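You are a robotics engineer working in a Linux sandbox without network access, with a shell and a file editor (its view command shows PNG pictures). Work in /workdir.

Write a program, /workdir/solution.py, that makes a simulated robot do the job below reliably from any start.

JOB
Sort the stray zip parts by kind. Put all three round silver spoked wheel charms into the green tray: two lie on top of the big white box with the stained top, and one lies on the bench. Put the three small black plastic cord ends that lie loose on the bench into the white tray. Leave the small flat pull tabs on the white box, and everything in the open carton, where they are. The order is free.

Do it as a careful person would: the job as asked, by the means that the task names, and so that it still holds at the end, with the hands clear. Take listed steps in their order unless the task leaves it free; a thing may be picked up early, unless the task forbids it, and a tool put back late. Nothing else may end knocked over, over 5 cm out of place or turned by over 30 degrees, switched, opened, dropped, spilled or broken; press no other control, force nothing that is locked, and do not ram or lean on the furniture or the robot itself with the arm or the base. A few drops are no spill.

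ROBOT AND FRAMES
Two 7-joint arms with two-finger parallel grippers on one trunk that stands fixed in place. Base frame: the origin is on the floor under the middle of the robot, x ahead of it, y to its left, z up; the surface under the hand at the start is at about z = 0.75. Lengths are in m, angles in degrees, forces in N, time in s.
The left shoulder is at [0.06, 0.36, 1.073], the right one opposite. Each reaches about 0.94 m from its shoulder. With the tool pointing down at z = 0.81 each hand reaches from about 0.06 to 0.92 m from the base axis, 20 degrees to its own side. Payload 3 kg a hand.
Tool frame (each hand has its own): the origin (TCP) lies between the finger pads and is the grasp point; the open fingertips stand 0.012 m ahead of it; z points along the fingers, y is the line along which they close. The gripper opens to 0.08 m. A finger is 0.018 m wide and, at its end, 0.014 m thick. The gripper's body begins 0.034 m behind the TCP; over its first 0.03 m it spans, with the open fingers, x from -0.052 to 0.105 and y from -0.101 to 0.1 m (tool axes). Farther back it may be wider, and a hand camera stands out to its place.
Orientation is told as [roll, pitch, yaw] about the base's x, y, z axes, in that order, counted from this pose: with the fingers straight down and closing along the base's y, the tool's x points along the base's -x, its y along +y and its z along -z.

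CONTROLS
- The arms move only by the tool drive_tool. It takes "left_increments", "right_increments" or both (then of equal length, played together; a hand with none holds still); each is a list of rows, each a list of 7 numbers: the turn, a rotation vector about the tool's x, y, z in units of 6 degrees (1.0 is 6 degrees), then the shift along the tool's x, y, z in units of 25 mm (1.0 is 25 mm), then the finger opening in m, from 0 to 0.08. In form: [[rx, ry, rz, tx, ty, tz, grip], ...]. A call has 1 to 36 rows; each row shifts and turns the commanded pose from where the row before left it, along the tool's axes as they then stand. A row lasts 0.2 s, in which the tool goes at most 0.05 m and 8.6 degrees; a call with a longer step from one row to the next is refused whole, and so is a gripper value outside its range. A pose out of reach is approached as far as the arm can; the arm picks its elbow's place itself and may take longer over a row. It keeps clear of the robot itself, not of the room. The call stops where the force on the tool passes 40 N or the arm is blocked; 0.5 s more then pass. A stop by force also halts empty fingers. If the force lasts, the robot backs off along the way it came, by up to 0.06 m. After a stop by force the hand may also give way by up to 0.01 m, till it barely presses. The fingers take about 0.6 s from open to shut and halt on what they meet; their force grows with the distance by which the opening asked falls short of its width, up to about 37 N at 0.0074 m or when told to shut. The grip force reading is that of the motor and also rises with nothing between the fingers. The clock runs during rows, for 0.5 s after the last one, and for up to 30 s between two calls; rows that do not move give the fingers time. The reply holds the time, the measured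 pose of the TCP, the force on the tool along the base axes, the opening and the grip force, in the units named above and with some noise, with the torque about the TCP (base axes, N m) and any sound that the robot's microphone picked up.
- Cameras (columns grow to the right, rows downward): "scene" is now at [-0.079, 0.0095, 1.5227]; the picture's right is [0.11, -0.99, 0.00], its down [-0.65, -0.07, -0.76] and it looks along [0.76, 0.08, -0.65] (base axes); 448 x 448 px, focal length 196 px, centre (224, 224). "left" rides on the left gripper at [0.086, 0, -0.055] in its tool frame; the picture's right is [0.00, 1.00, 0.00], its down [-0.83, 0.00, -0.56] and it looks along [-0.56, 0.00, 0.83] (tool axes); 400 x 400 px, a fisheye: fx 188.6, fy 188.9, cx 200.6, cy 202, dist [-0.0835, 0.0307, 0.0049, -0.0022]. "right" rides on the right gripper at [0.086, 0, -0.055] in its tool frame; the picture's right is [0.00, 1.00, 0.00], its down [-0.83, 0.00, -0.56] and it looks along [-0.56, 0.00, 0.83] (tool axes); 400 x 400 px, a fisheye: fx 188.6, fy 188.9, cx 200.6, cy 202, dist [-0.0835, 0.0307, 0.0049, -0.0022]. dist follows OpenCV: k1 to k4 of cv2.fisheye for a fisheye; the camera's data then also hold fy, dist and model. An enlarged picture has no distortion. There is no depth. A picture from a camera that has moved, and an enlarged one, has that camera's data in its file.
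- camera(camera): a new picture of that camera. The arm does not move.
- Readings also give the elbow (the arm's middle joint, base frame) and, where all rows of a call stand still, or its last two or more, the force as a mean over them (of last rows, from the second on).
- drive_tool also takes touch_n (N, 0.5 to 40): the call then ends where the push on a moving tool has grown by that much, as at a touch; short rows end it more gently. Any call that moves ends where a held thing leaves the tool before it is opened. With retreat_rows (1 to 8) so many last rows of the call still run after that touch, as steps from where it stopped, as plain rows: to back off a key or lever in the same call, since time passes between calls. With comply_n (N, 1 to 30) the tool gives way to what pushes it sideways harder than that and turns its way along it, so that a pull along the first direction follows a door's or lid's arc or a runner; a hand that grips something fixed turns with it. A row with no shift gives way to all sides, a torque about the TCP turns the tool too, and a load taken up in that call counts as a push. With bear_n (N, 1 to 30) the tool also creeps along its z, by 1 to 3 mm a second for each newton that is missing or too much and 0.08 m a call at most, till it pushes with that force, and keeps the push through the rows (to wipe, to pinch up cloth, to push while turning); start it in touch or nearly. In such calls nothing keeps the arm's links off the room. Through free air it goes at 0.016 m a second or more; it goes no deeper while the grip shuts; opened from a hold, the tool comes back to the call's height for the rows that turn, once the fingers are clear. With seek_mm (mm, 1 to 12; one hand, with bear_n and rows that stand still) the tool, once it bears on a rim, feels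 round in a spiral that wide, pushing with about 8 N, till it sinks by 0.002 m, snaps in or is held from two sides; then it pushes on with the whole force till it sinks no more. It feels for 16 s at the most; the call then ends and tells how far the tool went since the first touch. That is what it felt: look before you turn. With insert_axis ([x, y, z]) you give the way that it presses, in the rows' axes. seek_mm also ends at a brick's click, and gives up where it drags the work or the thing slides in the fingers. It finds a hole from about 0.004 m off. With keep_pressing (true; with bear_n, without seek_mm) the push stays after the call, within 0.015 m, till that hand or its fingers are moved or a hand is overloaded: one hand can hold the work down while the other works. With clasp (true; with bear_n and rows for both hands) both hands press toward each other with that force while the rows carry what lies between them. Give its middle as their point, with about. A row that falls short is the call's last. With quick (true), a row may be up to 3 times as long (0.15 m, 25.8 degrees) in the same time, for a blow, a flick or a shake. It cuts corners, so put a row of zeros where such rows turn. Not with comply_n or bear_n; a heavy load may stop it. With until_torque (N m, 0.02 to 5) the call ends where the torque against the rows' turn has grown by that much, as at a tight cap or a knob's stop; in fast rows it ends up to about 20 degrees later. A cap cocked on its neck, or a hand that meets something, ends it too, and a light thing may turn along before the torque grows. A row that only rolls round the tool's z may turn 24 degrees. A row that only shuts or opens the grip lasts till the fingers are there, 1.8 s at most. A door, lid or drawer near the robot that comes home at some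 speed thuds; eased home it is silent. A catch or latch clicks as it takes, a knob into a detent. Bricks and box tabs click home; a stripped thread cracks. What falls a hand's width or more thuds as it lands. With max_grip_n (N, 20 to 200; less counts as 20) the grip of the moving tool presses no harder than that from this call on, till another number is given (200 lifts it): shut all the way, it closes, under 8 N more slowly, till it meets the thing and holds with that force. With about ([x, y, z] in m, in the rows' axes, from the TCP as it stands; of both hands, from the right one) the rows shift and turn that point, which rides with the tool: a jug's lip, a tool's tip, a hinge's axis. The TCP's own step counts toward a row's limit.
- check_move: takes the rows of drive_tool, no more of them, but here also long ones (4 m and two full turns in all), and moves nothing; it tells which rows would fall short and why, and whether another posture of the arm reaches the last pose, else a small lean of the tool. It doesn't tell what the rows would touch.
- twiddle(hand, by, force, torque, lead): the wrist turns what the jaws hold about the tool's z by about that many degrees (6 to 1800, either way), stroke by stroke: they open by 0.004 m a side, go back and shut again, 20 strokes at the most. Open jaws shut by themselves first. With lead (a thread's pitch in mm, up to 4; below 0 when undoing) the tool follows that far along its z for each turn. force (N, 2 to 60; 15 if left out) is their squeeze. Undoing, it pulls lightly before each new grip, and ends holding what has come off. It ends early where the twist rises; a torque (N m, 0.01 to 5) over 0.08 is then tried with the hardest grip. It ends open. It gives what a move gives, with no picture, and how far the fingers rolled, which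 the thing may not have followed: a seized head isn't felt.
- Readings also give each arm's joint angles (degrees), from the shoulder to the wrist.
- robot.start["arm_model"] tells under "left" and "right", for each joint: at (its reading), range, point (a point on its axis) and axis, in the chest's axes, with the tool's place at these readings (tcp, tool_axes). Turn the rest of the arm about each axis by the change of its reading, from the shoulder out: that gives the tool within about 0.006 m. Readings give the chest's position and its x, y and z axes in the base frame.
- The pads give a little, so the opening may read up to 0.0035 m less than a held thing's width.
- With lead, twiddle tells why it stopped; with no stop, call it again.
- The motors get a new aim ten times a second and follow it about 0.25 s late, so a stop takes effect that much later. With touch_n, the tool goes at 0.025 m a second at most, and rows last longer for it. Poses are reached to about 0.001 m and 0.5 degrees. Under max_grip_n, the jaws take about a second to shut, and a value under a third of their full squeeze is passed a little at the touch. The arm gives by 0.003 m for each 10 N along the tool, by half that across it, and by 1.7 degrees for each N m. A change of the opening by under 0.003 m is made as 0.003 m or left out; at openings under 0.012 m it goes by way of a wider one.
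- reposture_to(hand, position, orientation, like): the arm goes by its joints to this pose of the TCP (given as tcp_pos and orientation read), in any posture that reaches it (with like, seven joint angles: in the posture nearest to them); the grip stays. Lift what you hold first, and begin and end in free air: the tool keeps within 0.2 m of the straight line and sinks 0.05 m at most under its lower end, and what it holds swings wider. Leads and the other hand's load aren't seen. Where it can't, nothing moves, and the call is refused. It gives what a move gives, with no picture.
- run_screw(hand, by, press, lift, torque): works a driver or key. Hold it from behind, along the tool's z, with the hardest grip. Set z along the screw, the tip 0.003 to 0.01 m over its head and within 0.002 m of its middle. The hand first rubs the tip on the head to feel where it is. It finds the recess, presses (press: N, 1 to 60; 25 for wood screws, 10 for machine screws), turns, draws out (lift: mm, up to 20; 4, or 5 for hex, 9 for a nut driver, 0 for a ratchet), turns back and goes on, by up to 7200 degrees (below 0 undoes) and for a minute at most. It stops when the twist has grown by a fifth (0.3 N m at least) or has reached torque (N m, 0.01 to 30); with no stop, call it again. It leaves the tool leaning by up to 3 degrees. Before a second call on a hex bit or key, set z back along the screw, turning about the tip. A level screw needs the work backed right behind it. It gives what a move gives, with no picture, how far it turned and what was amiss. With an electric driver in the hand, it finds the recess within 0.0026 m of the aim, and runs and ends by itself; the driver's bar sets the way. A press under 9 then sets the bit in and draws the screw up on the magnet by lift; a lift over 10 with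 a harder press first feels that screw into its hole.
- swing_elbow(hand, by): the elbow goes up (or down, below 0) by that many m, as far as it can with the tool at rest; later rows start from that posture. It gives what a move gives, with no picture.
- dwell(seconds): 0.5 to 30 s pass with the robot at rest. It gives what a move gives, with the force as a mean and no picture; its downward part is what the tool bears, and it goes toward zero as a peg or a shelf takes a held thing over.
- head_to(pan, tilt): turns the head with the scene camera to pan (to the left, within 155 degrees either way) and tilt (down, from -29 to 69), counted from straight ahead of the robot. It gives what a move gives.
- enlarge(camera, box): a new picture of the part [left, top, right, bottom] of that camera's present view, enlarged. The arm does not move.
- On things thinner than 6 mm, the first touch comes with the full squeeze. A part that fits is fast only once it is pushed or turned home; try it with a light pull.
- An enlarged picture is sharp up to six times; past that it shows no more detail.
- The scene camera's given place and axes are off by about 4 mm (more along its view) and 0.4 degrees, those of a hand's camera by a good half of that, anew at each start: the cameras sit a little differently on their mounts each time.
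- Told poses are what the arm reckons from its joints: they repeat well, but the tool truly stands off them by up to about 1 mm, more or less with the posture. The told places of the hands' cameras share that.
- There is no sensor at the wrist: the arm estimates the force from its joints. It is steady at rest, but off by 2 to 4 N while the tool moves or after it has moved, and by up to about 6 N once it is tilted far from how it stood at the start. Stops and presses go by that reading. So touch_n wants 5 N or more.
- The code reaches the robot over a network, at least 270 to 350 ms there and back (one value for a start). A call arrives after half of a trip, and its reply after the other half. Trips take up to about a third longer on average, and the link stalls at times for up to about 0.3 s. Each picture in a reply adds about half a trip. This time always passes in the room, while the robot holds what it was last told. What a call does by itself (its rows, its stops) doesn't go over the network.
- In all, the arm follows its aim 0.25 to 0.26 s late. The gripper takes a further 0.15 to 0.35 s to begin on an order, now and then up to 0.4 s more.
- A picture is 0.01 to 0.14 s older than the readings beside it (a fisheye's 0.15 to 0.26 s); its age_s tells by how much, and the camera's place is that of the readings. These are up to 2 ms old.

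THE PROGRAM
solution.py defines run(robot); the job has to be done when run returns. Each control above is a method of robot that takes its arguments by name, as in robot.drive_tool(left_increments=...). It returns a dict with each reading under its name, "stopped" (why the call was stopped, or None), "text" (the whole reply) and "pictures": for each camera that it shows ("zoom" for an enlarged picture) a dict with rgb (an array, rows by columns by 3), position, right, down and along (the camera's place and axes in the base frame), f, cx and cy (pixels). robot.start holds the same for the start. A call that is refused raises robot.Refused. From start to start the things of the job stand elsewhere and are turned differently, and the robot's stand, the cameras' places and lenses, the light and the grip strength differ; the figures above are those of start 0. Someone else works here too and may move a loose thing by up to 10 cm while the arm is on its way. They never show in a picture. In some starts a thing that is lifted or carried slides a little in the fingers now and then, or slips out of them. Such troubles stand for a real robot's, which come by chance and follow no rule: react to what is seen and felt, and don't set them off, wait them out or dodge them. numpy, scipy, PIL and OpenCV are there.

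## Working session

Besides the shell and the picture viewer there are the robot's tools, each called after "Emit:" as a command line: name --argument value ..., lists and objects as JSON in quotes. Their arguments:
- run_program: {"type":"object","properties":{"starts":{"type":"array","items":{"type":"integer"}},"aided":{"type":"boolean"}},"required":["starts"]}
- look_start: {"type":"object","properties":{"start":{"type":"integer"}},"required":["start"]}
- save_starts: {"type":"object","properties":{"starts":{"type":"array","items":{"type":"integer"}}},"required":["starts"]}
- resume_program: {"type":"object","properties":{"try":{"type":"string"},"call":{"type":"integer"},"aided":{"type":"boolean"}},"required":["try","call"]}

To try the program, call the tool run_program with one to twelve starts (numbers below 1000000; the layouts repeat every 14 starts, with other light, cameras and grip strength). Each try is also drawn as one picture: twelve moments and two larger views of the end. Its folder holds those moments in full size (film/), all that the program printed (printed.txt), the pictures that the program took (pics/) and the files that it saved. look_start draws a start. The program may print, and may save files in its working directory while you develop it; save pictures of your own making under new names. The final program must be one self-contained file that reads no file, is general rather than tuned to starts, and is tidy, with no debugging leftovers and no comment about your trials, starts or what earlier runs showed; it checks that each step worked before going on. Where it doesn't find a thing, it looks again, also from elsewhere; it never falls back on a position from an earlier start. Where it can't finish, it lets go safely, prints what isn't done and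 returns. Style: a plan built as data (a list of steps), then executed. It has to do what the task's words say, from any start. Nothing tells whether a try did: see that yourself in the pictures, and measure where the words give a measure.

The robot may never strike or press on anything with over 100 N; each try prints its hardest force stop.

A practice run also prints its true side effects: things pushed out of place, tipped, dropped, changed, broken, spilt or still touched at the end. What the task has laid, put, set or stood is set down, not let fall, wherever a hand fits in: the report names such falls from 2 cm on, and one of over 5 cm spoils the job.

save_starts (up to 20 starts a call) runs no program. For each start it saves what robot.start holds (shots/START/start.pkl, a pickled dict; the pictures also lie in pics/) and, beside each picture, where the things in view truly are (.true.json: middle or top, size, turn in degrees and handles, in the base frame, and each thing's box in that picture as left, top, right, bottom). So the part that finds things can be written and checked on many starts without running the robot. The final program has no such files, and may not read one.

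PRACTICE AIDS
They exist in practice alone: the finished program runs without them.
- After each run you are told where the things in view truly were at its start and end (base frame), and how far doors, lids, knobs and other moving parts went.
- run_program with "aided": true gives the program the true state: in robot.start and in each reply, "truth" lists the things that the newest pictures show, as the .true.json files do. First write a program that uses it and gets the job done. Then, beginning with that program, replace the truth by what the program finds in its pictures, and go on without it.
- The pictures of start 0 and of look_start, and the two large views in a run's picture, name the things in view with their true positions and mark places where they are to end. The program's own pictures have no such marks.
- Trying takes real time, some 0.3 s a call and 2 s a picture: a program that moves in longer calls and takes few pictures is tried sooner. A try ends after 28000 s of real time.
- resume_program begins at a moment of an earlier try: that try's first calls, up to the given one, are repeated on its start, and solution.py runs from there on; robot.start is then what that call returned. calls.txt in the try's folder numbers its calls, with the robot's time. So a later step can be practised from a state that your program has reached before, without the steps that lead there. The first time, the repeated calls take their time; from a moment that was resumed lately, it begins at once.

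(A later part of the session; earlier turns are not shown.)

```bash
cd /workdir && cat solution.py | sed -n 420,800p
```

```text
                self.parts.append(new)
                seen.append(new)
        return seen


# ---------------------------------------------------------------------------------------- poses
# A pose is [x, y, z, yaw, tilt]. The jaws always close along a level line, square to the heading
# `yaw`. The fingers lean toward that heading by `tilt`; the hand's camera rides on the other side.

SIDES = {"left": 1, "right": -1}
SHOULDERS = {hand: np.array([0.06, 0.36 * side, 1.073]) for hand, side in SIDES.items()}
UPPER_ARM, FOREARM, FOREARM_KINK = 0.3266, 0.3928, 12.1
WRIST_BEHIND, WRIST_ASIDE, WRIST_RADIUS = 0.2068, 0.088, 0.056
STRETCH = UPPER_ARM + FOREARM - 0.003
WRIST_TURNS = (-192, 97)  # what the last joint may do, within its range
WRIST_BEND_LEAST = -22
MOST_TILT = 46
UP = np.array([0, 0, 1.0, 0, 0])
SAFE_GAP = 0.022
BEYOND_VIEW = 0.058  # how far the fingers stand beyond the spot that their camera sees best

HAND_POINTS = np.array(
    [[x, y, z] for x in (-0.02, 0.02) for y in np.linspace(-0.098, 0.098, 15) for z in (-0.037, -0.09)]
    + [[x, y, z] for x in (0.067, 0.086, 0.105) for y in (-0.02, 0, 0.02) for z in (-0.036, -0.075)])


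def tool_axes(poses):
    """Matrices whose columns are the tool's x, y and z."""
    (cos, sin), (upright, lean) = (np.moveaxis(heading(poses[..., i]), -1, 0) for i in (3, 4))
    rows = [[-upright * cos, -sin, lean * cos], [-upright * sin, cos, lean * sin], [-lean, 0 * cos, -upright]]
    return np.moveaxis(np.array(rows), (0, 1), (-2, -1))


def placed(poses, points):
    """Points of the tool frame in the base frame, for each pose."""
    return poses[..., None, :3] + points @ np.swapaxes(tool_axes(poses), -1, -2)


def backed_off(pose, distance):
    return pose - distance * np.r_[tool_axes(pose)[:, 2], 0, 0]


def finger_points(opening):
    """Points on both fingers, which thicken toward the hand."""
    x, outward, back, side = grid([-1, 0, 1], [0, 0.5, 1], [0, 0.011, 0.022, 0.033, 0.044], [-1, 1])
    y = side * (opening / 2 + outward * (FINGER_THICKNESS + FINGER_FLARE * np.minimum(back, 0.033)))
    return np.column_stack([x * FINGER_HALF_WIDTH, y, FINGERTIP - back])


def arm_shape(hand, poses):
    """The distance from shoulder to wrist, the wrist's bend, and centres of balls that cover the wrist."""
    along = tool_axes(poses)[..., 2]
    last_joint = poses[..., :3] - WRIST_BEHIND * along
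    aside = np.cross(along, np.cross(SHOULDERS[hand] - last_joint, along))
    aside /= length(aside)[..., None]
    wrist = last_joint + WRIST_ASIDE * aside
    stretch = length(SHOULDERS[hand] - wrist)
    back = (SHOULDERS[hand] - wrist) / stretch[..., None]
    at_wrist = np.arccos(np.clip((stretch ** 2 + FOREARM ** 2 - UPPER_ARM ** 2) / (2 * stretch * FOREARM), -1, 1))
    outward = -(along[..., :2] * back[..., :2]).sum(-1) / length(back[..., :2])
    bend = 90 - FOREARM_KINK - np.degrees(np.arcsin(back[..., 2]) + at_wrist + np.arcsin(outward))
    balls = [wrist + sideways * np.cross(along, aside) + up_arm * back
             for sideways in (-0.06, 0, 0.06) for up_arm in (0, 0.08)]
    return stretch, bend, np.stack([*balls, last_joint, last_joint + 0.07 * along], axis=-2)


def in_reach(hand, poses):
    stretch, bend, _ = arm_shape(hand, poses)
    return (stretch < STRETCH) & (bend > WRIST_BEND_LEAST)


def clearance(points, things):
    """For each set of points, its least distance from the things, as far as that is under 0.1 m."""
    gap = np.full(points.shape[:-2], 0.1)
    if points.size:
        low, high = points.reshape(-1, 3).min(0), points.reshape(-1, 3).max(0)
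        middle, radius = (low + high)[:2] / 2, length(high - low) / 2
        for thing in things:
            if thing.top > low[2] - 0.1 and thing.outline_distance(middle) < radius + 0.1:
                gap = np.minimum(gap, thing.distance(points).min(-1))
    return gap


def body_clearance(hand, poses, scene):
    """The least distance of the gripper's body, its camera and the wrist from the things and the bench."""
    points = placed(poses, HAND_POINTS)
    return np.min([clearance(points, scene.things()), points[..., 2].min(-1) - BENCH,
                   clearance(arm_shape(hand, poses)[2], [scene.box, scene.carton]) - WRIST_RADIUS], axis=0)


def shortfall(gap, wanted):
    """0 where the gap is as wide as wanted, 1 where it is nil, and rising steeply in an overlap."""
    return np.maximum(1 - gap / wanted, 0) ** 2


def wrist_yaws(hand, xy, step=6):
    """The yaws that the wrist can take at this place."""
    return bearing(xy - SHOULDERS[hand][:2]) + SIDES[hand] * np.arange(*WRIST_TURNS, step)


def standing_on(xy, z, yaws, tilts, ahead=0.0, aside=0.0):
    """Poses with the fingertips' lowest edge at height z, and xy `ahead` of and `aside` from its middle."""
    upright, lean = heading(np.abs(tilts)).T
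    forward = np.where(tilts < 0, -1, 1) * (FINGERTIP * lean - FINGER_HALF_WIDTH * upright + ahead)
    at = xy - forward[:, None] * heading(yaws) - (aside + 0 * yaws)[:, None] * heading(yaws + 90)
    return np.column_stack([at, z + FINGERTIP * upright + FINGER_HALF_WIDTH * lean, yaws, tilts])


@dataclass
class Move:
    """A pose at which to work, with the jaws' opening and the cost of working there."""
    pose: np.ndarray
    opening: float
    cost: float
    shift: np.ndarray = None


@dataclass
class Load:
    """A part between the fingers, with its outline in the tool frame."""
    part: Thing
    points: np.ndarray
    tilt: float
    width: float


def load_of(part, pose, width):
    long, wide = SHAPES[part.kind][:2]
    outline = part.xy + heading(np.arange(0, 360, 30)) * [long / 2, wide / 2] @ part.axes
    points = np.array([[*xy, z] for xy in outline for z in (part.foot, part.top)])
    return Load(part, (points - pose[:3]) @ tool_axes(pose), pose[4], width)


def cheapest(poses, costs, opening):
    """The cheapest of the poses as a Move, or None if all costs are infinite."""
    if not np.isfinite(costs).any():
        return None
    return Move(poses[costs.argmin()], opening, float(costs.min()))


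def best_of(moves):
    return min((move for move in moves if move), key=lambda move: move.cost, default=None)


def lean_cost(tilts, yaws, yaw_now):
    """Upright fingers and little turning are best; a forward lean also flattens the camera's view."""
    return (np.abs(tilts) + np.maximum(tilts, 0)) / 8 + np.abs(yaws - yaw_now) / 200


def pinches(part, yaws):
    """Ways to pinch a part: the opening, the part's offset from the pads' middle, and a cost for each yaw."""
    long, wide = SHAPES[part.kind][:2]
    askew = np.abs(wrap(yaws - part.yaw, 180))
    if part.kind == CHARM:
        return [(long + margin, offset, 0 * askew + cost)
                for margin, offset, cost in ((0.016, 0.0, 0), (0.009, 0.0, 3), (0.016, 0.006, 15))]
    across = np.where(askew < 36, (askew / 10) ** 2, np.inf)
    lengthwise = np.where(askew > 80, ((90 - askew) / 5) ** 2 + 8, np.inf)
    return [(opening, offset, costs + abs(offset) / 0.002) for offset in (0.0, -0.007, 0.007)
            for opening, costs in ((wide + 0.018, across), (wide + 0.011, across + 3), (long + 0.012, lengthwise))]


def plan_grasp(scene, hand, part, yaw_now):
    """The best pose from which this hand can pinch the part where it lies, or None."""
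    yaws, tilts = grid(wrist_yaws(hand, part.xy), np.arange(-MOST_TILT, MOST_TILT + 1, 2))
    slope, waist = np.tan(np.radians(np.abs(tilts))) + 1e-6, SHAPES[part.kind][2] / 2
    pad_middle = (np.minimum(waist / slope, 2 * FINGER_HALF_WIDTH) - waist * slope) / 2
    loose = [other for other in scene.parts + scene.tabs if other is not part]
    walls = [scene.carton] if part.foot == BOX_TOP else scene.things(without=[part, *loose])
    failed = sum(4 * np.exp(-(wrap(yaws - miss[3], 180) / 25) ** 2)
                 for miss in scene.misses if length(miss[:2] - part.xy) < 0.02)
    best = None
    for opening, offset, costs in pinches(part, yaws):
        poses = standing_on(part.xy, part.foot, yaws, tilts, pad_middle + offset)
        costs = costs + failed + lean_cost(tilts, yaws, yaw_now)
        usable = in_reach(hand, poses) & (costs < (best.cost if best else np.inf))
        poses, fingers = poses[usable], placed(poses[usable], finger_points(opening))
        body = body_clearance(hand, poses, scene)
        gap = np.minimum(clearance(fingers, loose), clearance(fingers, walls) - 0.003)
        costs = costs[usable] + 10 * shortfall(body, 0.025) + 10 * shortfall(gap, 0.01)
        best = best_of([best, cheapest(poses, np.where((body > 0.01) & (gap > -0.002), costs, np.inf), opening)])
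    return best


def awkwardness(scene, hand, xy):
    """How far spots on the box lie out toward the end of the hand's reach, and in toward the carton."""
    far = length(xy - SHOULDERS[hand][:2]) - 0.86
    return np.maximum(far, 0) + np.maximum(0.125 - scene.carton.outline_distance(xy), 0)


def useful_shifts(scene, hand, charm):
    """Shifts that keep a charm on the box and make it easier to pinch, and what each of them gains."""
    ways, spans = grid(np.arange(0, 360, 5), np.arange(0.02, 0.085, 0.01))
    shifts = spans[:, None] * heading(ways)
    tracks = charm.xy + shifts[:, None] * np.linspace(0, 1, 13)[:, None]
    gaps = np.min([thing.outline_distance(tracks) for thing in scene.things(without=[charm, scene.box])], axis=0)
    grazing = shortfall(gaps - SHAPES[CHARM][0] / 2, 0.005)
    gains = (awkwardness(scene, hand, charm.xy) - awkwardness(scene, hand, tracks[:, -1]) - 0.1 * spans
             - 0.015 * (grazing.max(1) - grazing[:, 0]))
    useful = (gains > 0.004) & (scene.box.outline_distance(tracks[:, -1]) < -0.018)
    return shifts[useful], gains[useful]


def plan_slide(scene, hand, charm, yaw_now):
    """A way to press one fingertip on a charm on the box and slide it to where it is easier to pinch, or None."""
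    def crowding(poses):
        body = body_clearance(hand, poses, scene)
        tips = clearance(placed(poses, finger_points(WIDEST)), scene.things(without=[charm, scene.box]))
        possible = in_reach(hand, poses) & (body > 0.004) & (tips > 0.001)
        return np.where(possible, 15 * shortfall(body, 0.025), np.inf)

    sides = heading(np.arange(0, 360, 10))
    easy_side = sides[awkwardness(scene, hand, charm.xy + 0.01 * sides).argmin()]
    yaws, tilts, fingers, leads = grid(wrist_yaws(hand, charm.xy, 3), np.r_[-52:-9, 10:41], [-1, 1],
                                       [0.006, 0.013, 0.016])  # how far from the charm's middle the finger presses
    starts = standing_on(charm.xy + leads[:, None] * easy_side, charm.top, yaws, tilts,
                         aside=fingers * (WIDEST + FINGER_THICKNESS) / 2)
    costs = lean_cost(tilts, yaws, yaw_now) + (leads / 0.012) ** 8
    usable = in_reach(hand, starts)
    if not usable.any():
        return None
    starts, costs = starts[usable], costs[usable] + crowding(starts[usable])
    shifts, gains = useful_shifts(scene, hand, charm)
    ranks = np.unique(np.geomspace(1, max(np.isfinite(costs).sum(), 1), 50).astype(int))  # mostly the cheaper ones
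    start, shift = grid(costs.argsort()[ranks - 1], np.arange(len(shifts)))
    tracks = starts[start, None] + np.pad(shifts[shift], ((0, 0), (0, 3)))[:, None] * np.array([[0.5], [1]])
    costs = costs[start] + crowding(tracks).max(1) / 2 - gains[shift] / 0.005
    move = cheapest(starts[start], costs, WIDEST)
    return move and replace(move, cost=move.cost + 20, shift=shifts[shift[costs.argmin()]])


def plan_approach(scene, hand, part, yaw_now):
    """A pinch or else, for a charm on the box, a slide toward where it can be pinched; or None."""
    grasp = plan_grasp(scene, hand, part, yaw_now)
    return grasp if grasp or part.foot < BOX_TOP else plan_slide(scene, hand, part, yaw_now)


def plan_release(scene, hand, load, tray, yaw_now):
    """The best pose at which to let go of the load in the tray or, without a tray, on free bench."""
    if tray:
        along, across = grid([-0.031, -0.015, 0, 0.015, 0.031], [-0.018, -0.009, 0, 0.009, 0.018])
        spots, floor = tray.xy + np.column_stack([along, across]) @ tray.axes, BENCH + TRAY_FLOOR
        spot_costs = np.abs(across) / 0.018 - 6 * (along / 0.031) ** 2
        yaws = wrist_yaws(hand, tray.xy)
        yaws = np.unique(np.round(yaws - wrap(yaws - tray.yaw, 15), 3))[1:-1]
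    else:
        spots, floor = np.column_stack(grid(np.arange(0.44, 0.63, 0.06), np.arange(-0.12, 0.13, 0.06))), BENCH
        spot_costs = np.array([np.inf if any(tray.outline_distance(spot) < 0.04 for tray in scene.trays.values())
                               else length(spot - spots.mean(0)) / 0.05 for spot in spots])
        yaws = wrist_yaws(hand, spots.mean(0), 18)[1:-1]
    spot, yaws, tilts = grid(np.arange(len(spots)), yaws, np.arange(-36, 37, 6))
    poses = np.column_stack([np.zeros((len(spot), 3)), yaws, tilts])
    held, fingers = placed(poses, load.points), placed(poses, finger_points(load.width))
    poses[:, :2] = spots[spot] - held.mean(1)[:, :2]
    poses[:, 2] = floor - np.minimum(held[..., 2].min(1), fingers[..., 2].min(1))
    usable = in_reach(hand, poses) & (np.abs(tilts - load.tilt) <= 45)
    poses, spot = poses[usable], spot[usable]
    held, fingers = placed(poses, load.points), placed(poses, finger_points(load.width))
    walls = clearance(np.concatenate([held, fingers], axis=1), scene.things(without=scene.parts))
    for part in scene.parts:
        spot_costs = spot_costs + np.maximum(0.034 - length(spots - part.xy), 0) / 0.003
    body = body_clearance(hand, poses, scene)
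    costs = (spot_costs[spot] + np.abs(poses[:, 4] - load.tilt) / 15 + np.abs(poses[:, 3] - yaw_now) / 100
             + np.maximum(-arm_shape(hand, poses)[1], 0) / 6 + 10 * shortfall(body, 0.02)
             + 6 * shortfall(walls, 0.008) + shortfall(clearance(fingers, scene.parts), 0.006))
    return cheapest(poses, np.where((body > 0.008) & (walls > 0.001), costs, np.inf), load.width)


def whole_clearance(scene, hand, poses, opening, load):
    """The least distance of the hand, with its fingers and its load, from the things."""
    points = np.vstack([finger_points(opening), load.points]) if load else finger_points(opening)
    return np.minimum(body_clearance(hand, poses, scene), clearance(placed(poses, points), scene.things()))


def lift_needed(scene, hand, poses, opening, load, gap=SAFE_GAP):
    """By how much each pose has to be raised to keep that gap from everything."""
    lifts = np.arange(0, 0.26, 0.01)
    gaps = whole_clearance(scene, hand, poses[..., None, :] + lifts[:, None] * UP, opening, load)
    return np.where(gaps < gap, lifts + 0.01, 0).max(-1)


def plan_view(scene, hand, xy, z, like, opening, load):
    """A pose at height z or a little more, turned much like another, from which the hand's camera sees a spot."""
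    yaws, tilts, lifts = grid(wrist_yaws(hand, xy), np.arange(-44, 21, 4), [0, 0.01, 0.02, 0.05])
    poses = np.column_stack([xy + BEYOND_VIEW * heading(yaws), z + lifts, yaws, tilts])
    poses = poses[in_reach(hand, poses)]
    costs = np.abs(poses[:, 4] - like[4]) / 8 + np.abs(poses[:, 3] - like[3]) / 60 + (poses[:, 2] - z) / 0.01
    clear = whole_clearance(scene, hand, poses, opening, load) > (0.012 if load else SAFE_GAP)
    return cheapest(poses, np.where(clear, costs, np.inf), opening)


def steered(scene, route, load):
    """The route, bowed aside where it would take the load over other open vessels or along the box's side."""
    shunned = scene.things(without=[scene.box, scene.trays[GOALS[load.part.kind]], *scene.parts, *scene.tabs])
    shunned.append(replace(scene.box, xy=2 * scene.box.xy - scene.carton.xy))  # the ground opposite the carton
    ahead, left = (route[-1] - route[0])[:2]
    bows = np.linspace(-0.4, 0.4, 9)
    arc = np.outer(np.sin(np.linspace(0, np.pi, len(route))), [-left, ahead, 0, 0, 0])
    routes = route + bows[:, None, None] * arc
    gaps = np.min([thing.outline_distance(routes[..., :2]) for thing in shunned], axis=0).clip(0)
    return routes[(shortfall(gaps, 0.05).mean(1) + 0.3 * np.abs(bows)).argmin()]


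def plan_route(scene, hand, start, goal, opening, load):
    """Poses from start to goal that keep in reach and over everything; a load is carried low."""
    count = int(max(length((goal - start)[:3]) / 0.03, length((goal - start)[3:]) / 7.5)) + 2
    route = np.linspace(start, goal, count)
    if load:
        route[1:-1, 2] = min(start[2], goal[2])
        route = steered(scene, route, load)
    beyond = np.maximum(arm_shape(hand, route[1:-1])[0] - STRETCH + 0.015, 0)
    route[1:-1, :2] += beyond[:, None] * heading(bearing(SHOULDERS[hand][:2] - route[1:-1, :2]))
    needed = route[:, 2] + lift_needed(scene, hand, route, opening, load)
    apart = np.abs(np.arange(count)[:, None] - np.arange(count))
    route[:, 2] = (needed - 0.025 * np.maximum(apart - 1, 0)).max(1)
    return [*route, goal]
# ---------------------------------------------------------------------------------------- moving

GRIP_FORCE, MOST_ROWS = 25, 36
LOOK_FROM, CARRY, HOVER, RELEASE_GAP = 0.06, 0.04, 0.035, 0.005
REST = {hand: np.array([0.52, 0.3 * side, 1.28]) for hand, side in SIDES.items()}
REST_JOINTS = [7, -16, 0, 105, 0, 91, 7]
FREE_AIR = 1.0  # above everything that stands in the work area
LEVEL_AXES = np.diag([-1.0, 1.0, -1.0])  # the tool's axes at roll, pitch and yaw 0


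class Arm:
    """One arm, with its latest readings and what it holds."""

    def __init__(self, robot, hand):
        self.robot, self.hand = robot, hand
        self.reading = robot.start
        self.grip = self.width
        self.load = None

    def read(self, name):
        return self.reading[f"{self.hand}_{name}"]

    @property
    def width(self):
        return float(np.clip(self.read("grip_width"), 0, WIDEST))

    @property
    def opening(self):
        return max(self.width, self.grip)

    @property
    def axes(self):
        return Rotation.from_euler("xyz", self.read("orientation"), degrees=True).as_matrix() @ LEVEL_AXES

    @property
    def pose(self):
        at, axes = np.array(self.read("tcp_pos")), self.axes
        by_joint = bearing(at[:2] - SHOULDERS[self.hand][:2]) + SIDES[self.hand] * self.read("joint angles")[6]
        yaw = by_joint + wrap(bearing(axes[:2, 1]) - 90 - by_joint)
        return np.r_[at, yaw, np.degrees(np.arctan2(axes[:2, 2] @ heading(yaw), -axes[2, 2]))]

    def send(self, rows, **options):
        """Plays rows and returns why they were stopped, or None. Notices a load that has slipped out."""
        increments = {f"{self.hand}_increments": rows}
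        self.reading = self.robot.drive_tool(**increments, max_grip_n=GRIP_FORCE, **options)
        if self.load and self.width < 0.5 * min(self.load.width, SHAPES[self.load.part.kind][1]):
            kind, self.load = self.load.part.kind, None
            raise Trouble(f"the {kind} slipped out of the {self.hand} hand")
        return self.reading["stopped"]

    def rows_through(self, track):
        """The rows that lead from the present pose through poses that lie close together."""
        rows, last, axes = [], self.pose, self.axes
        for pose in track:
            turn = Rotation.from_matrix(axes.T @ tool_axes(pose)).as_rotvec(degrees=True)
            turn *= min(1, 8.5 / (length(turn) + 1e-9))
            rows.append(np.r_[turn / 6, (pose - last)[:3] @ axes / 0.025, self.grip].tolist())
            last, axes = pose, axes @ Rotation.from_rotvec(turn, degrees=True).as_matrix()
        return rows

    def drive(self, poses, stride=0.035, **options):
        """Goes through the poses in straight lines; returns why it was stopped, or None."""
        track = [self.pose]
        for goal in poses:
            step = goal - track[-1]
```

```bash
cd /workdir && cat solution.py | sed -n 800,1170p
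```

```text
            step = goal - track[-1]
            count = int(max(length(step[:3]) / stride, length(step[3:]) / 7.6)) + 1
            track.extend(np.linspace(track[-1], goal, count + 1)[1:])
        for first in range(1, len(track), MOST_ROWS):
            leg = track[first:first + MOST_ROWS]
            stopped = self.send(self.rows_through(leg), **options)
            if stopped or length((self.pose - leg[-1])[:3]) > 0.012:
                return stopped or "stopped short of where it was sent"
        return None

    def go(self, *poses, stride=0.035):
        """Goes through the poses, and makes sure that it has arrived."""
        for _ in range(3):
            stopped = self.drive(poses, stride)
            if stopped:
                raise Trouble(f"the {self.hand} arm was {stopped}")
            miss = self.pose - poses[-1]
            if length(miss[:3]) < 0.003 and length(miss[3:]) < 2:
                return
            poses = poses[-1:]
        raise Trouble(f"the {self.hand} arm did not get where it was sent")

    def lower_onto(self, pose):
        """Sinks toward the pose until it touches; returns by how much it stands higher than the pose."""
        if not self.drive([pose + 0.005 * UP], 0.005, touch_n=8):
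            if not self.drive([pose - 0.005 * UP], 0.001, touch_n=5):
                self.drive([pose])
        return self.pose[2] - pose[2]

    def raise_elbow(self):
        """Swings the elbow back over the line from shoulder to wrist, where it keeps clear of walls and things."""
        wrist = self.pose[:3] - WRIST_BEHIND * self.axes[:, 2] - SHOULDERS[self.hand]
        sideways = (self.read("elbow") - SHOULDERS[self.hand])[:2] @ heading(bearing(wrist) + 90)
        if abs(sideways) > 0.045:
            self.reading = self.robot.swing_elbow(hand=self.hand, by=0.2)

    def rest(self):
        """Takes the hand up and out of the way, with the arm in its plainest posture."""
        pose = self.pose
        if length(pose[:3] - REST[self.hand]) < 0.02:
            return
        if pose[2] < FREE_AIR - 0.02:
            x, y = pose[:2] + 0.05 * heading(bearing(SHOULDERS[self.hand] - pose[:3]))
            y = SIDES[self.hand] * max(SIDES[self.hand] * y, -0.1)  # out from under the other hand
            self.drive([pose + HOVER * UP, np.r_[x, y, FREE_AIR, pose[3:]]])
        if self.pose[2] < FREE_AIR - 0.05:
            raise Trouble(f"the {self.hand} hand did not get up into free air")
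        self.reading = self.robot.reposture_to(hand=self.hand, position=REST[self.hand].tolist(),
                                               orientation=[0, 0, 0], like=REST_JOINTS)
        if length(self.pose[:3] - REST[self.hand]) > 0.02:
            raise Trouble(f"the {self.hand} arm did not get out of the way")

    def set_jaws(self, opening):
        self.grip = float(opening)
        self.send([[0.0] * 6 + [self.grip]] * 2)

    def picture(self):
        picture = self.robot.camera(camera=self.hand)["pictures"][self.hand]
        return {**picture, "hand": (self.axes, self.width, bool(self.load))}


# ---------------------------------------------------------------------------------------- the job

WORK_AREA = (np.array([0.34, -0.50]), np.array([1.12, 0.50]))
NEAR_AREA = (np.array([0.34, -0.50]), np.array([0.84, 0.50]))
CLOSE_UPS = [(0.54, 0.0), (0.54, -0.31), (0.54, 0.31), (0.90, -0.16), (0.90, 0.17)]
HEAD_POSES = [(0, 43), (12, 50), (-12, 36)]
BOX_SPOTS = [(-0.04, 0.06), (0.06, 0.06), (0.06, -0.06), (-0.04, -0.06)]  # in the axes of the box
BENCH_SPOTS = [(0.44, 0.3), (0.62, 0.3), (0.62, 0.1), (0.44, 0.1)]  # on the left; mirrored for the right
MOST_ROUNDS = 14


@dataclass
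class Step:
    """One line of the plan: `action` names the method of Job that carries it out."""
    action: str
    hand: str
    part: Thing


def nearer_hand(xy):
    return "left" if xy[1] > 0 else "right"


class Job:
    def __init__(self, robot):
        self.robot = robot
        self.arms = {hand: Arm(robot, hand) for hand in SIDES}
        self.scene = None
        self.misses = []

    # ------------------------------------------------------------------ looking

    def survey(self, head_pose):
        """Finds everything anew with the head camera, and with the hands' cameras what it does not show."""
        for arm in self.arms.values():
            arm.rest()
        pictures = self.head_pictures(*head_pose)
        box = find_container(pictures, BOX, WORK_AREA)
        carton = box and find_carton(pictures, box)
        green = carton and find_container(pictures, GREEN_TRAY, NEAR_AREA, [box, carton])
        white = green and find_container(pictures, WHITE_TRAY, NEAR_AREA, [box, carton, green])
        if not white:
            raise Trouble("the box, the carton and the two trays are not all to be seen")
        self.scene = Scene(box, carton, {GREEN_TRAY: green, WHITE_TRAY: white}, find_tub(pictures, box, carton),
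                           misses=self.misses)
        self.scene.follow(self.scene.find_on_box(pictures) + self.scene.find_on_bench(pictures, NEAR_AREA))
        if self.scene.strays():
            self.inspect_box()
        else:
            self.search()

    def inspect_box(self):
        """Places the box, and with it the carton, more exactly than the distant head camera can."""
        scene, arm = self.scene, self.use(nearer_hand(self.scene.box.xy))
        if self.go_above(arm, scene.box.xy, BOX_TOP + 0.17):
            pictures = [arm.picture()]
            box = refit(pictures, scene.box, 0.055)
            if box.score > MATCH_NEEDED[BOX]:
                scene.move_box(box)
            scene.follow(scene.find_on_box(pictures))

    def all_found(self):
        return all(self.scene.count(kind) == PARTS_OF_A_KIND for kind in GOALS)

    def head_pictures(self, pan, tilt):
        """Enlarged pictures that cover the work area, then the whole view."""
        self.robot.head_to(pan=pan, tilt=tilt)
        whole = self.robot.camera(camera="scene")["pictures"]["scene"]
        pictures = []
        for spot in CLOSE_UPS:
            point = np.array([*spot, BENCH + 0.03])
            col, row, _ = project(whole, point)
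            half = 0.2 * whole["f"] / ((point - whole["position"]) @ whole["along"])
            box = np.clip([col - half, row - half, col + half, row + half], 0, len(whole["rgb"]))
            pictures.append(self.robot.enlarge(camera="scene", box=box.astype(int).tolist())["pictures"]["zoom"])
        return pictures + [whole]

    def search(self):
        """Looks into the trays, over the box and over the bench from close by, until every part is found."""
        scene = self.scene
        spots = [(tray.xy, BENCH) for tray in scene.trays.values()]
        spots += [(scene.box.xy + np.array(spot) @ scene.box.axes, BOX_TOP) for spot in BOX_SPOTS]
        spots += [(np.array(spot) * [1, side], BENCH) for side in SIDES.values() for spot in BENCH_SPOTS]
        for xy, floor in spots:
            if not self.all_found():
                self.look_from_above(self.use(nearer_hand(xy)), xy, floor)

    def look_from_above(self, arm, xy, floor):
        """Looks down on a spot, if the hand gets there, and returns the things seen."""
        return self.look(arm, xy, floor) if self.go_above(arm, xy, floor + 0.12) else []

    def look_before(self, arm, target, move):
        """Takes the hand close before the pose of a move, and returns the things seen round its target."""
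        if arm.load:
            if not self.go_above(arm, target.xy, move.pose[2] + CARRY, move.pose):
                return []
        else:
            arm.grip = move.opening
            view = backed_off(move.pose, LOOK_FROM)
            self.travel(arm, view + lift_needed(self.scene, arm.hand, view, arm.opening, None) * UP)
        return self.look(arm, target.xy, target.foot)

    def look(self, arm, xy, floor):
        """Brings the scene up to date round a spot of the bench or box; returns the things seen."""
        scene, pictures = self.scene, [arm.picture()]
        if floor == BOX_TOP:
            return scene.follow(scene.find_on_box(pictures))
        seen = []
        for kind, tray in scene.trays.items():
            if length(tray.xy - xy) < 0.02:
                others = [scene.box, scene.carton, *(scene.trays[other] for other in TRAYS if other != kind)]
                found = find_container(pictures, kind, around(tray.xy, 0.19), others)
                if found:
                    tray.xy, tray.yaw = found.xy, found.yaw
                    seen.append(tray)
        return seen + scene.follow(scene.find_on_bench(pictures, around(xy, 0.15)))

    def aim(self, arm, target, planner):
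        """Brings the hand before the target and looks, until it is seen where a planned move expects it."""
        move = planner()
        for _ in range(5):
            expected = target.xy
            from_close = move and target in self.look_before(arm, target, move)
            if not from_close and target not in self.look_from_above(arm, target.xy, target.foot):
                raise Trouble(f"the {target.kind} is not where it was")
            move = planner()
            if not move:
                raise Trouble(f"the {arm.hand} hand has no clear way to the {target.kind}")
            if length(target.xy - expected) < (0.01 if from_close else 0.003):
                return move
        raise Trouble(f"the {target.kind} is seen in another place each time")

    # ------------------------------------------------------------------ getting about

    def travel(self, arm, goal):
        arm.raise_elbow()
        arm.go(*plan_route(self.scene, arm.hand, arm.pose, goal, arm.opening, arm.load))

    def go_above(self, arm, xy, z, like=None):
        """Takes the hand's camera over a spot, with the hand turned much like a given pose; tells if it could."""
        like = np.r_[arm.pose[:4], -10] if like is None else like
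        view = plan_view(self.scene, arm.hand, xy, z, like, arm.opening, arm.load)
        if view:
            self.travel(arm, view.pose)
        return bool(view)

    def use(self, hand):
        """The arm of that hand, once the other one is out of its way."""
        for other in self.arms.values():
            if other.hand != hand:
                other.rest()
        return self.arms[hand]

    def come_down(self, arm, move, tolerance):
        """Lowers the hand to the move's pose, and backs off if it meets something on the way."""
        above = move.pose + HOVER * UP
        if not arm.load:
            arm.grip = move.opening
        if length((arm.pose - above)[3:]) > 15:
            self.travel(arm, above)
        else:
            arm.go(above)
        high = arm.lower_onto(move.pose)
        if high > tolerance:
            arm.go(arm.pose + HOVER * UP)
            raise Trouble(f"the {arm.hand} hand met something {high * 1000:.0f} mm above its aim")

    def approach(self, arm, part):
        """Returns the move that pinches a part, after sliding it closer with a fingertip if need be."""
        for _ in range(5):
            move = self.aim(arm, part, lambda: plan_approach(self.scene, arm.hand, part, arm.pose[3]))
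            if move.shift is None:
                return move
            print(f"sliding the {part.kind} closer")
            self.come_down(arm, move, 0.003)
            pressing = np.r_[move.pose[:2], arm.pose[2] - 0.0015, move.pose[3:]]
            arm.drive([pressing, pressing + np.r_[move.shift, 0, 0, 0]], 0.004)
            arm.go(arm.pose + HOVER * UP)
            part.xy = part.xy + move.shift
        raise Trouble(f"the {part.kind} does not come within reach")

    # ------------------------------------------------------------------ the plan's actions

    def pick_up(self, hand, part):
        arm = self.use(hand)
        for tray in self.scene.trays.values():
            if tray.outline_distance(part.xy) < 0.055:  # its rim may be in the fingers' way
                self.look_from_above(arm, tray.xy, BENCH)
        move = self.approach(arm, part)
        self.misses.append(move.pose)
        self.come_down(arm, move, 0.7 * SHAPES[part.kind][2])
        arm.set_jaws(0)
        long, wide = SHAPES[part.kind][:2]
        if not wide - 0.004 < arm.width < long + 0.003:
            arm.set_jaws(move.opening)
            arm.go(arm.pose + HOVER * UP)
            raise Trouble(f"the jaws did not close on the {part.kind}")
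        arm.load = load_of(part, arm.pose, arm.width)
        self.scene.parts.remove(part)
        arm.go(arm.pose + HOVER * UP, stride=0.012)
        self.misses.pop()

    def put_in_tray(self, hand, part):
        arm, tray = self.arms[hand], self.scene.trays[GOALS[part.kind]]
        move = self.aim(arm, tray, lambda: plan_release(self.scene, hand, arm.load, tray, arm.pose[3]))
        self.come_down(arm, move, 0.015)
        self.let_go(arm, BENCH + TRAY_FLOOR)
        if part not in self.look_from_above(arm, tray.xy, BENCH) or not self.scene.in_its_tray(part):
            raise Trouble(f"the {part.kind} is not to be seen in the {tray.kind}")

    def put_on_bench(self, hand, part):
        arm = self.arms[hand]
        move = plan_release(self.scene, hand, arm.load, None, arm.pose[3])
        if not move:
            raise Trouble(f"there is no free spot on the bench for the {part.kind}")
        self.travel(arm, move.pose + HOVER * UP)
        self.come_down(arm, move, 0.03)
        self.let_go(arm, BENCH)
        if part not in self.look_from_above(arm, part.xy, BENCH):
            raise Trouble(f"the {part.kind} is not to be seen on the bench")

    def let_go(self, arm, floor):
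        """Eases off, opens the jaws a little, notes where the part lies, and lifts the hand."""
        load, arm.load = arm.load, None
        arm.drive([arm.pose + 0.002 * UP])
        arm.set_jaws(load.width + RELEASE_GAP)
        load.part.xy, load.part.foot = placed(arm.pose, load.points).mean(0)[:2], floor
        self.scene.parts.append(load.part)
        arm.go(arm.pose + (HOVER + 0.01) * UP, stride=0.015)

    # ------------------------------------------------------------------ planning and running

    def steps_for(self, part):
        """The steps that take a part to its tray, or to where the other hand gets it, and if they seem doable."""
        scene, choices = self.scene, []
        for hand in SIDES:
            move = plan_approach(scene, hand, part, 0)
            if not move:
                choices.append((np.inf, hand != nearer_hand(part.xy), hand, "put_in_tray"))
                continue
            load = load_of(part, move.pose, SHAPES[part.kind][1])
            release = plan_release(scene, hand, load, scene.trays[GOALS[part.kind]], move.pose[3])
            cost = move.cost + (release.cost if release else 100)
            choices.append((cost, False, hand, "put_in_tray" if release else "put_on_bench"))
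        cost, _, hand, put_down = min(choices)
        return [Step("pick_up", hand, part), Step(put_down, hand, part)], np.isfinite(cost)

    def make_plan(self):
        """The list of steps: charms before cord ends, near before far, and the doubtful ones last."""
        strays = sorted(self.scene.strays(), key=lambda part: (part.kind != CHARM, part.foot, part.xy[0]))
        chains = sorted(map(self.steps_for, strays), key=lambda chain: not chain[1])
        return [step for steps, _ in chains for step in steps]

    def execute(self, plan):
        for step in plan:
            print(f"{step.action}: {step.part.kind}, {step.hand} hand")
            getattr(self, step.action)(step.hand, step.part)

    def attempt(self, action, *arguments):
        """Carries out an action; tells what went wrong, and returns whether it went well."""
        try:
            action(*arguments)
        except (Trouble, self.robot.Refused) as trouble:
            print(trouble)
            return False
        return True

    def put_down_here(self, arm):
        arm.drive([np.r_[arm.pose[:2], BENCH, arm.pose[3:]]], 0.003, touch_n=6)
        self.let_go(arm, BENCH)

    def empty_hands(self):
        """Sets down whatever is still held: on free bench or, failing that, right below the hand."""
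        for arm in self.arms.values():
            if arm.load:
                self.attempt(self.put_on_bench, arm.hand, arm.load.part)
            if arm.load:
                self.attempt(self.put_down_here, arm)

    def left_to_do(self):
        """For each kind that is not all in its tray, how many are lacking."""
        parts = self.scene.parts if self.scene else []
        home = [part.kind for part in parts if self.scene.in_its_tray(part)]
        return {kind: PARTS_OF_A_KIND - home.count(kind) for kind in GOALS if home.count(kind) < PARTS_OF_A_KIND}

    def run(self):
        idle_rounds = 0
        for number in range(MOST_ROUNDS):
            plan = self.make_plan() if self.attempt(self.survey, HEAD_POSES[number % len(HEAD_POSES)]) else []
            idle_rounds = 0 if plan else idle_rounds + 1
            if not self.left_to_do() or idle_rounds == len(HEAD_POSES):
                break
            self.attempt(self.execute, plan)
            self.empty_hands()
        for arm in self.arms.values():
            self.attempt(arm.rest)
        for kind, count in self.left_to_do().items():
            print(f"not done: {count} of the {kind}s not seen in the {GOALS[kind]}")
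        if not self.left_to_do():
            print("done: the charms are in the green tray and the cord ends in the white tray")


def run(robot):
    Job(robot).run()
```

```bash
cd /workdir && cat build.sh; tail -c 120 src/d_plan.py | cat -A | tail -5; head -c 200 src/e_job.py | cat -A | head -5; tail -c 60 src/c_scene.py | cat -A
```

```text
#!/bin/bash
cd /workdir; cat src/[a-e]_*.py > main.py
if [ "$1" = final ]; then cp main.py solution.py; else cat main.py shim.py > solution.py; fi
one] - np.arange(count))$
    route[:, 2] = (needed - 0.025 * np.maximum(apart - 1, 0)).max(1)$
    return [*route, goal]$
# ---------------------------------------------------------------------------------------- moving$
$
GRIP_FORCE, MOST_ROWS = 25, 36$
LOOK_FROM, CARRY, HOVER, RELEASE_GAP = 0.06, 0.04, 0.035, 0.005$
REST =new)$
                seen.append(new)$
        return seen$
$
$
```

```bash
cd /workdir && printf '\n\n' >> src/d_plan.py && ./build.sh final && grep -n -B3 -- "--- moving" solution.py && md5sum solution.py && cp solution.py /tmp/solution_018.py && cp -r src /tmp/src_018
```

```text
735-    return [*route, goal]
736-
737-
738:# ---------------------------------------------------------------------------------------- moving
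d21933091e78cb50cd80408bab10d197  solution.py
```

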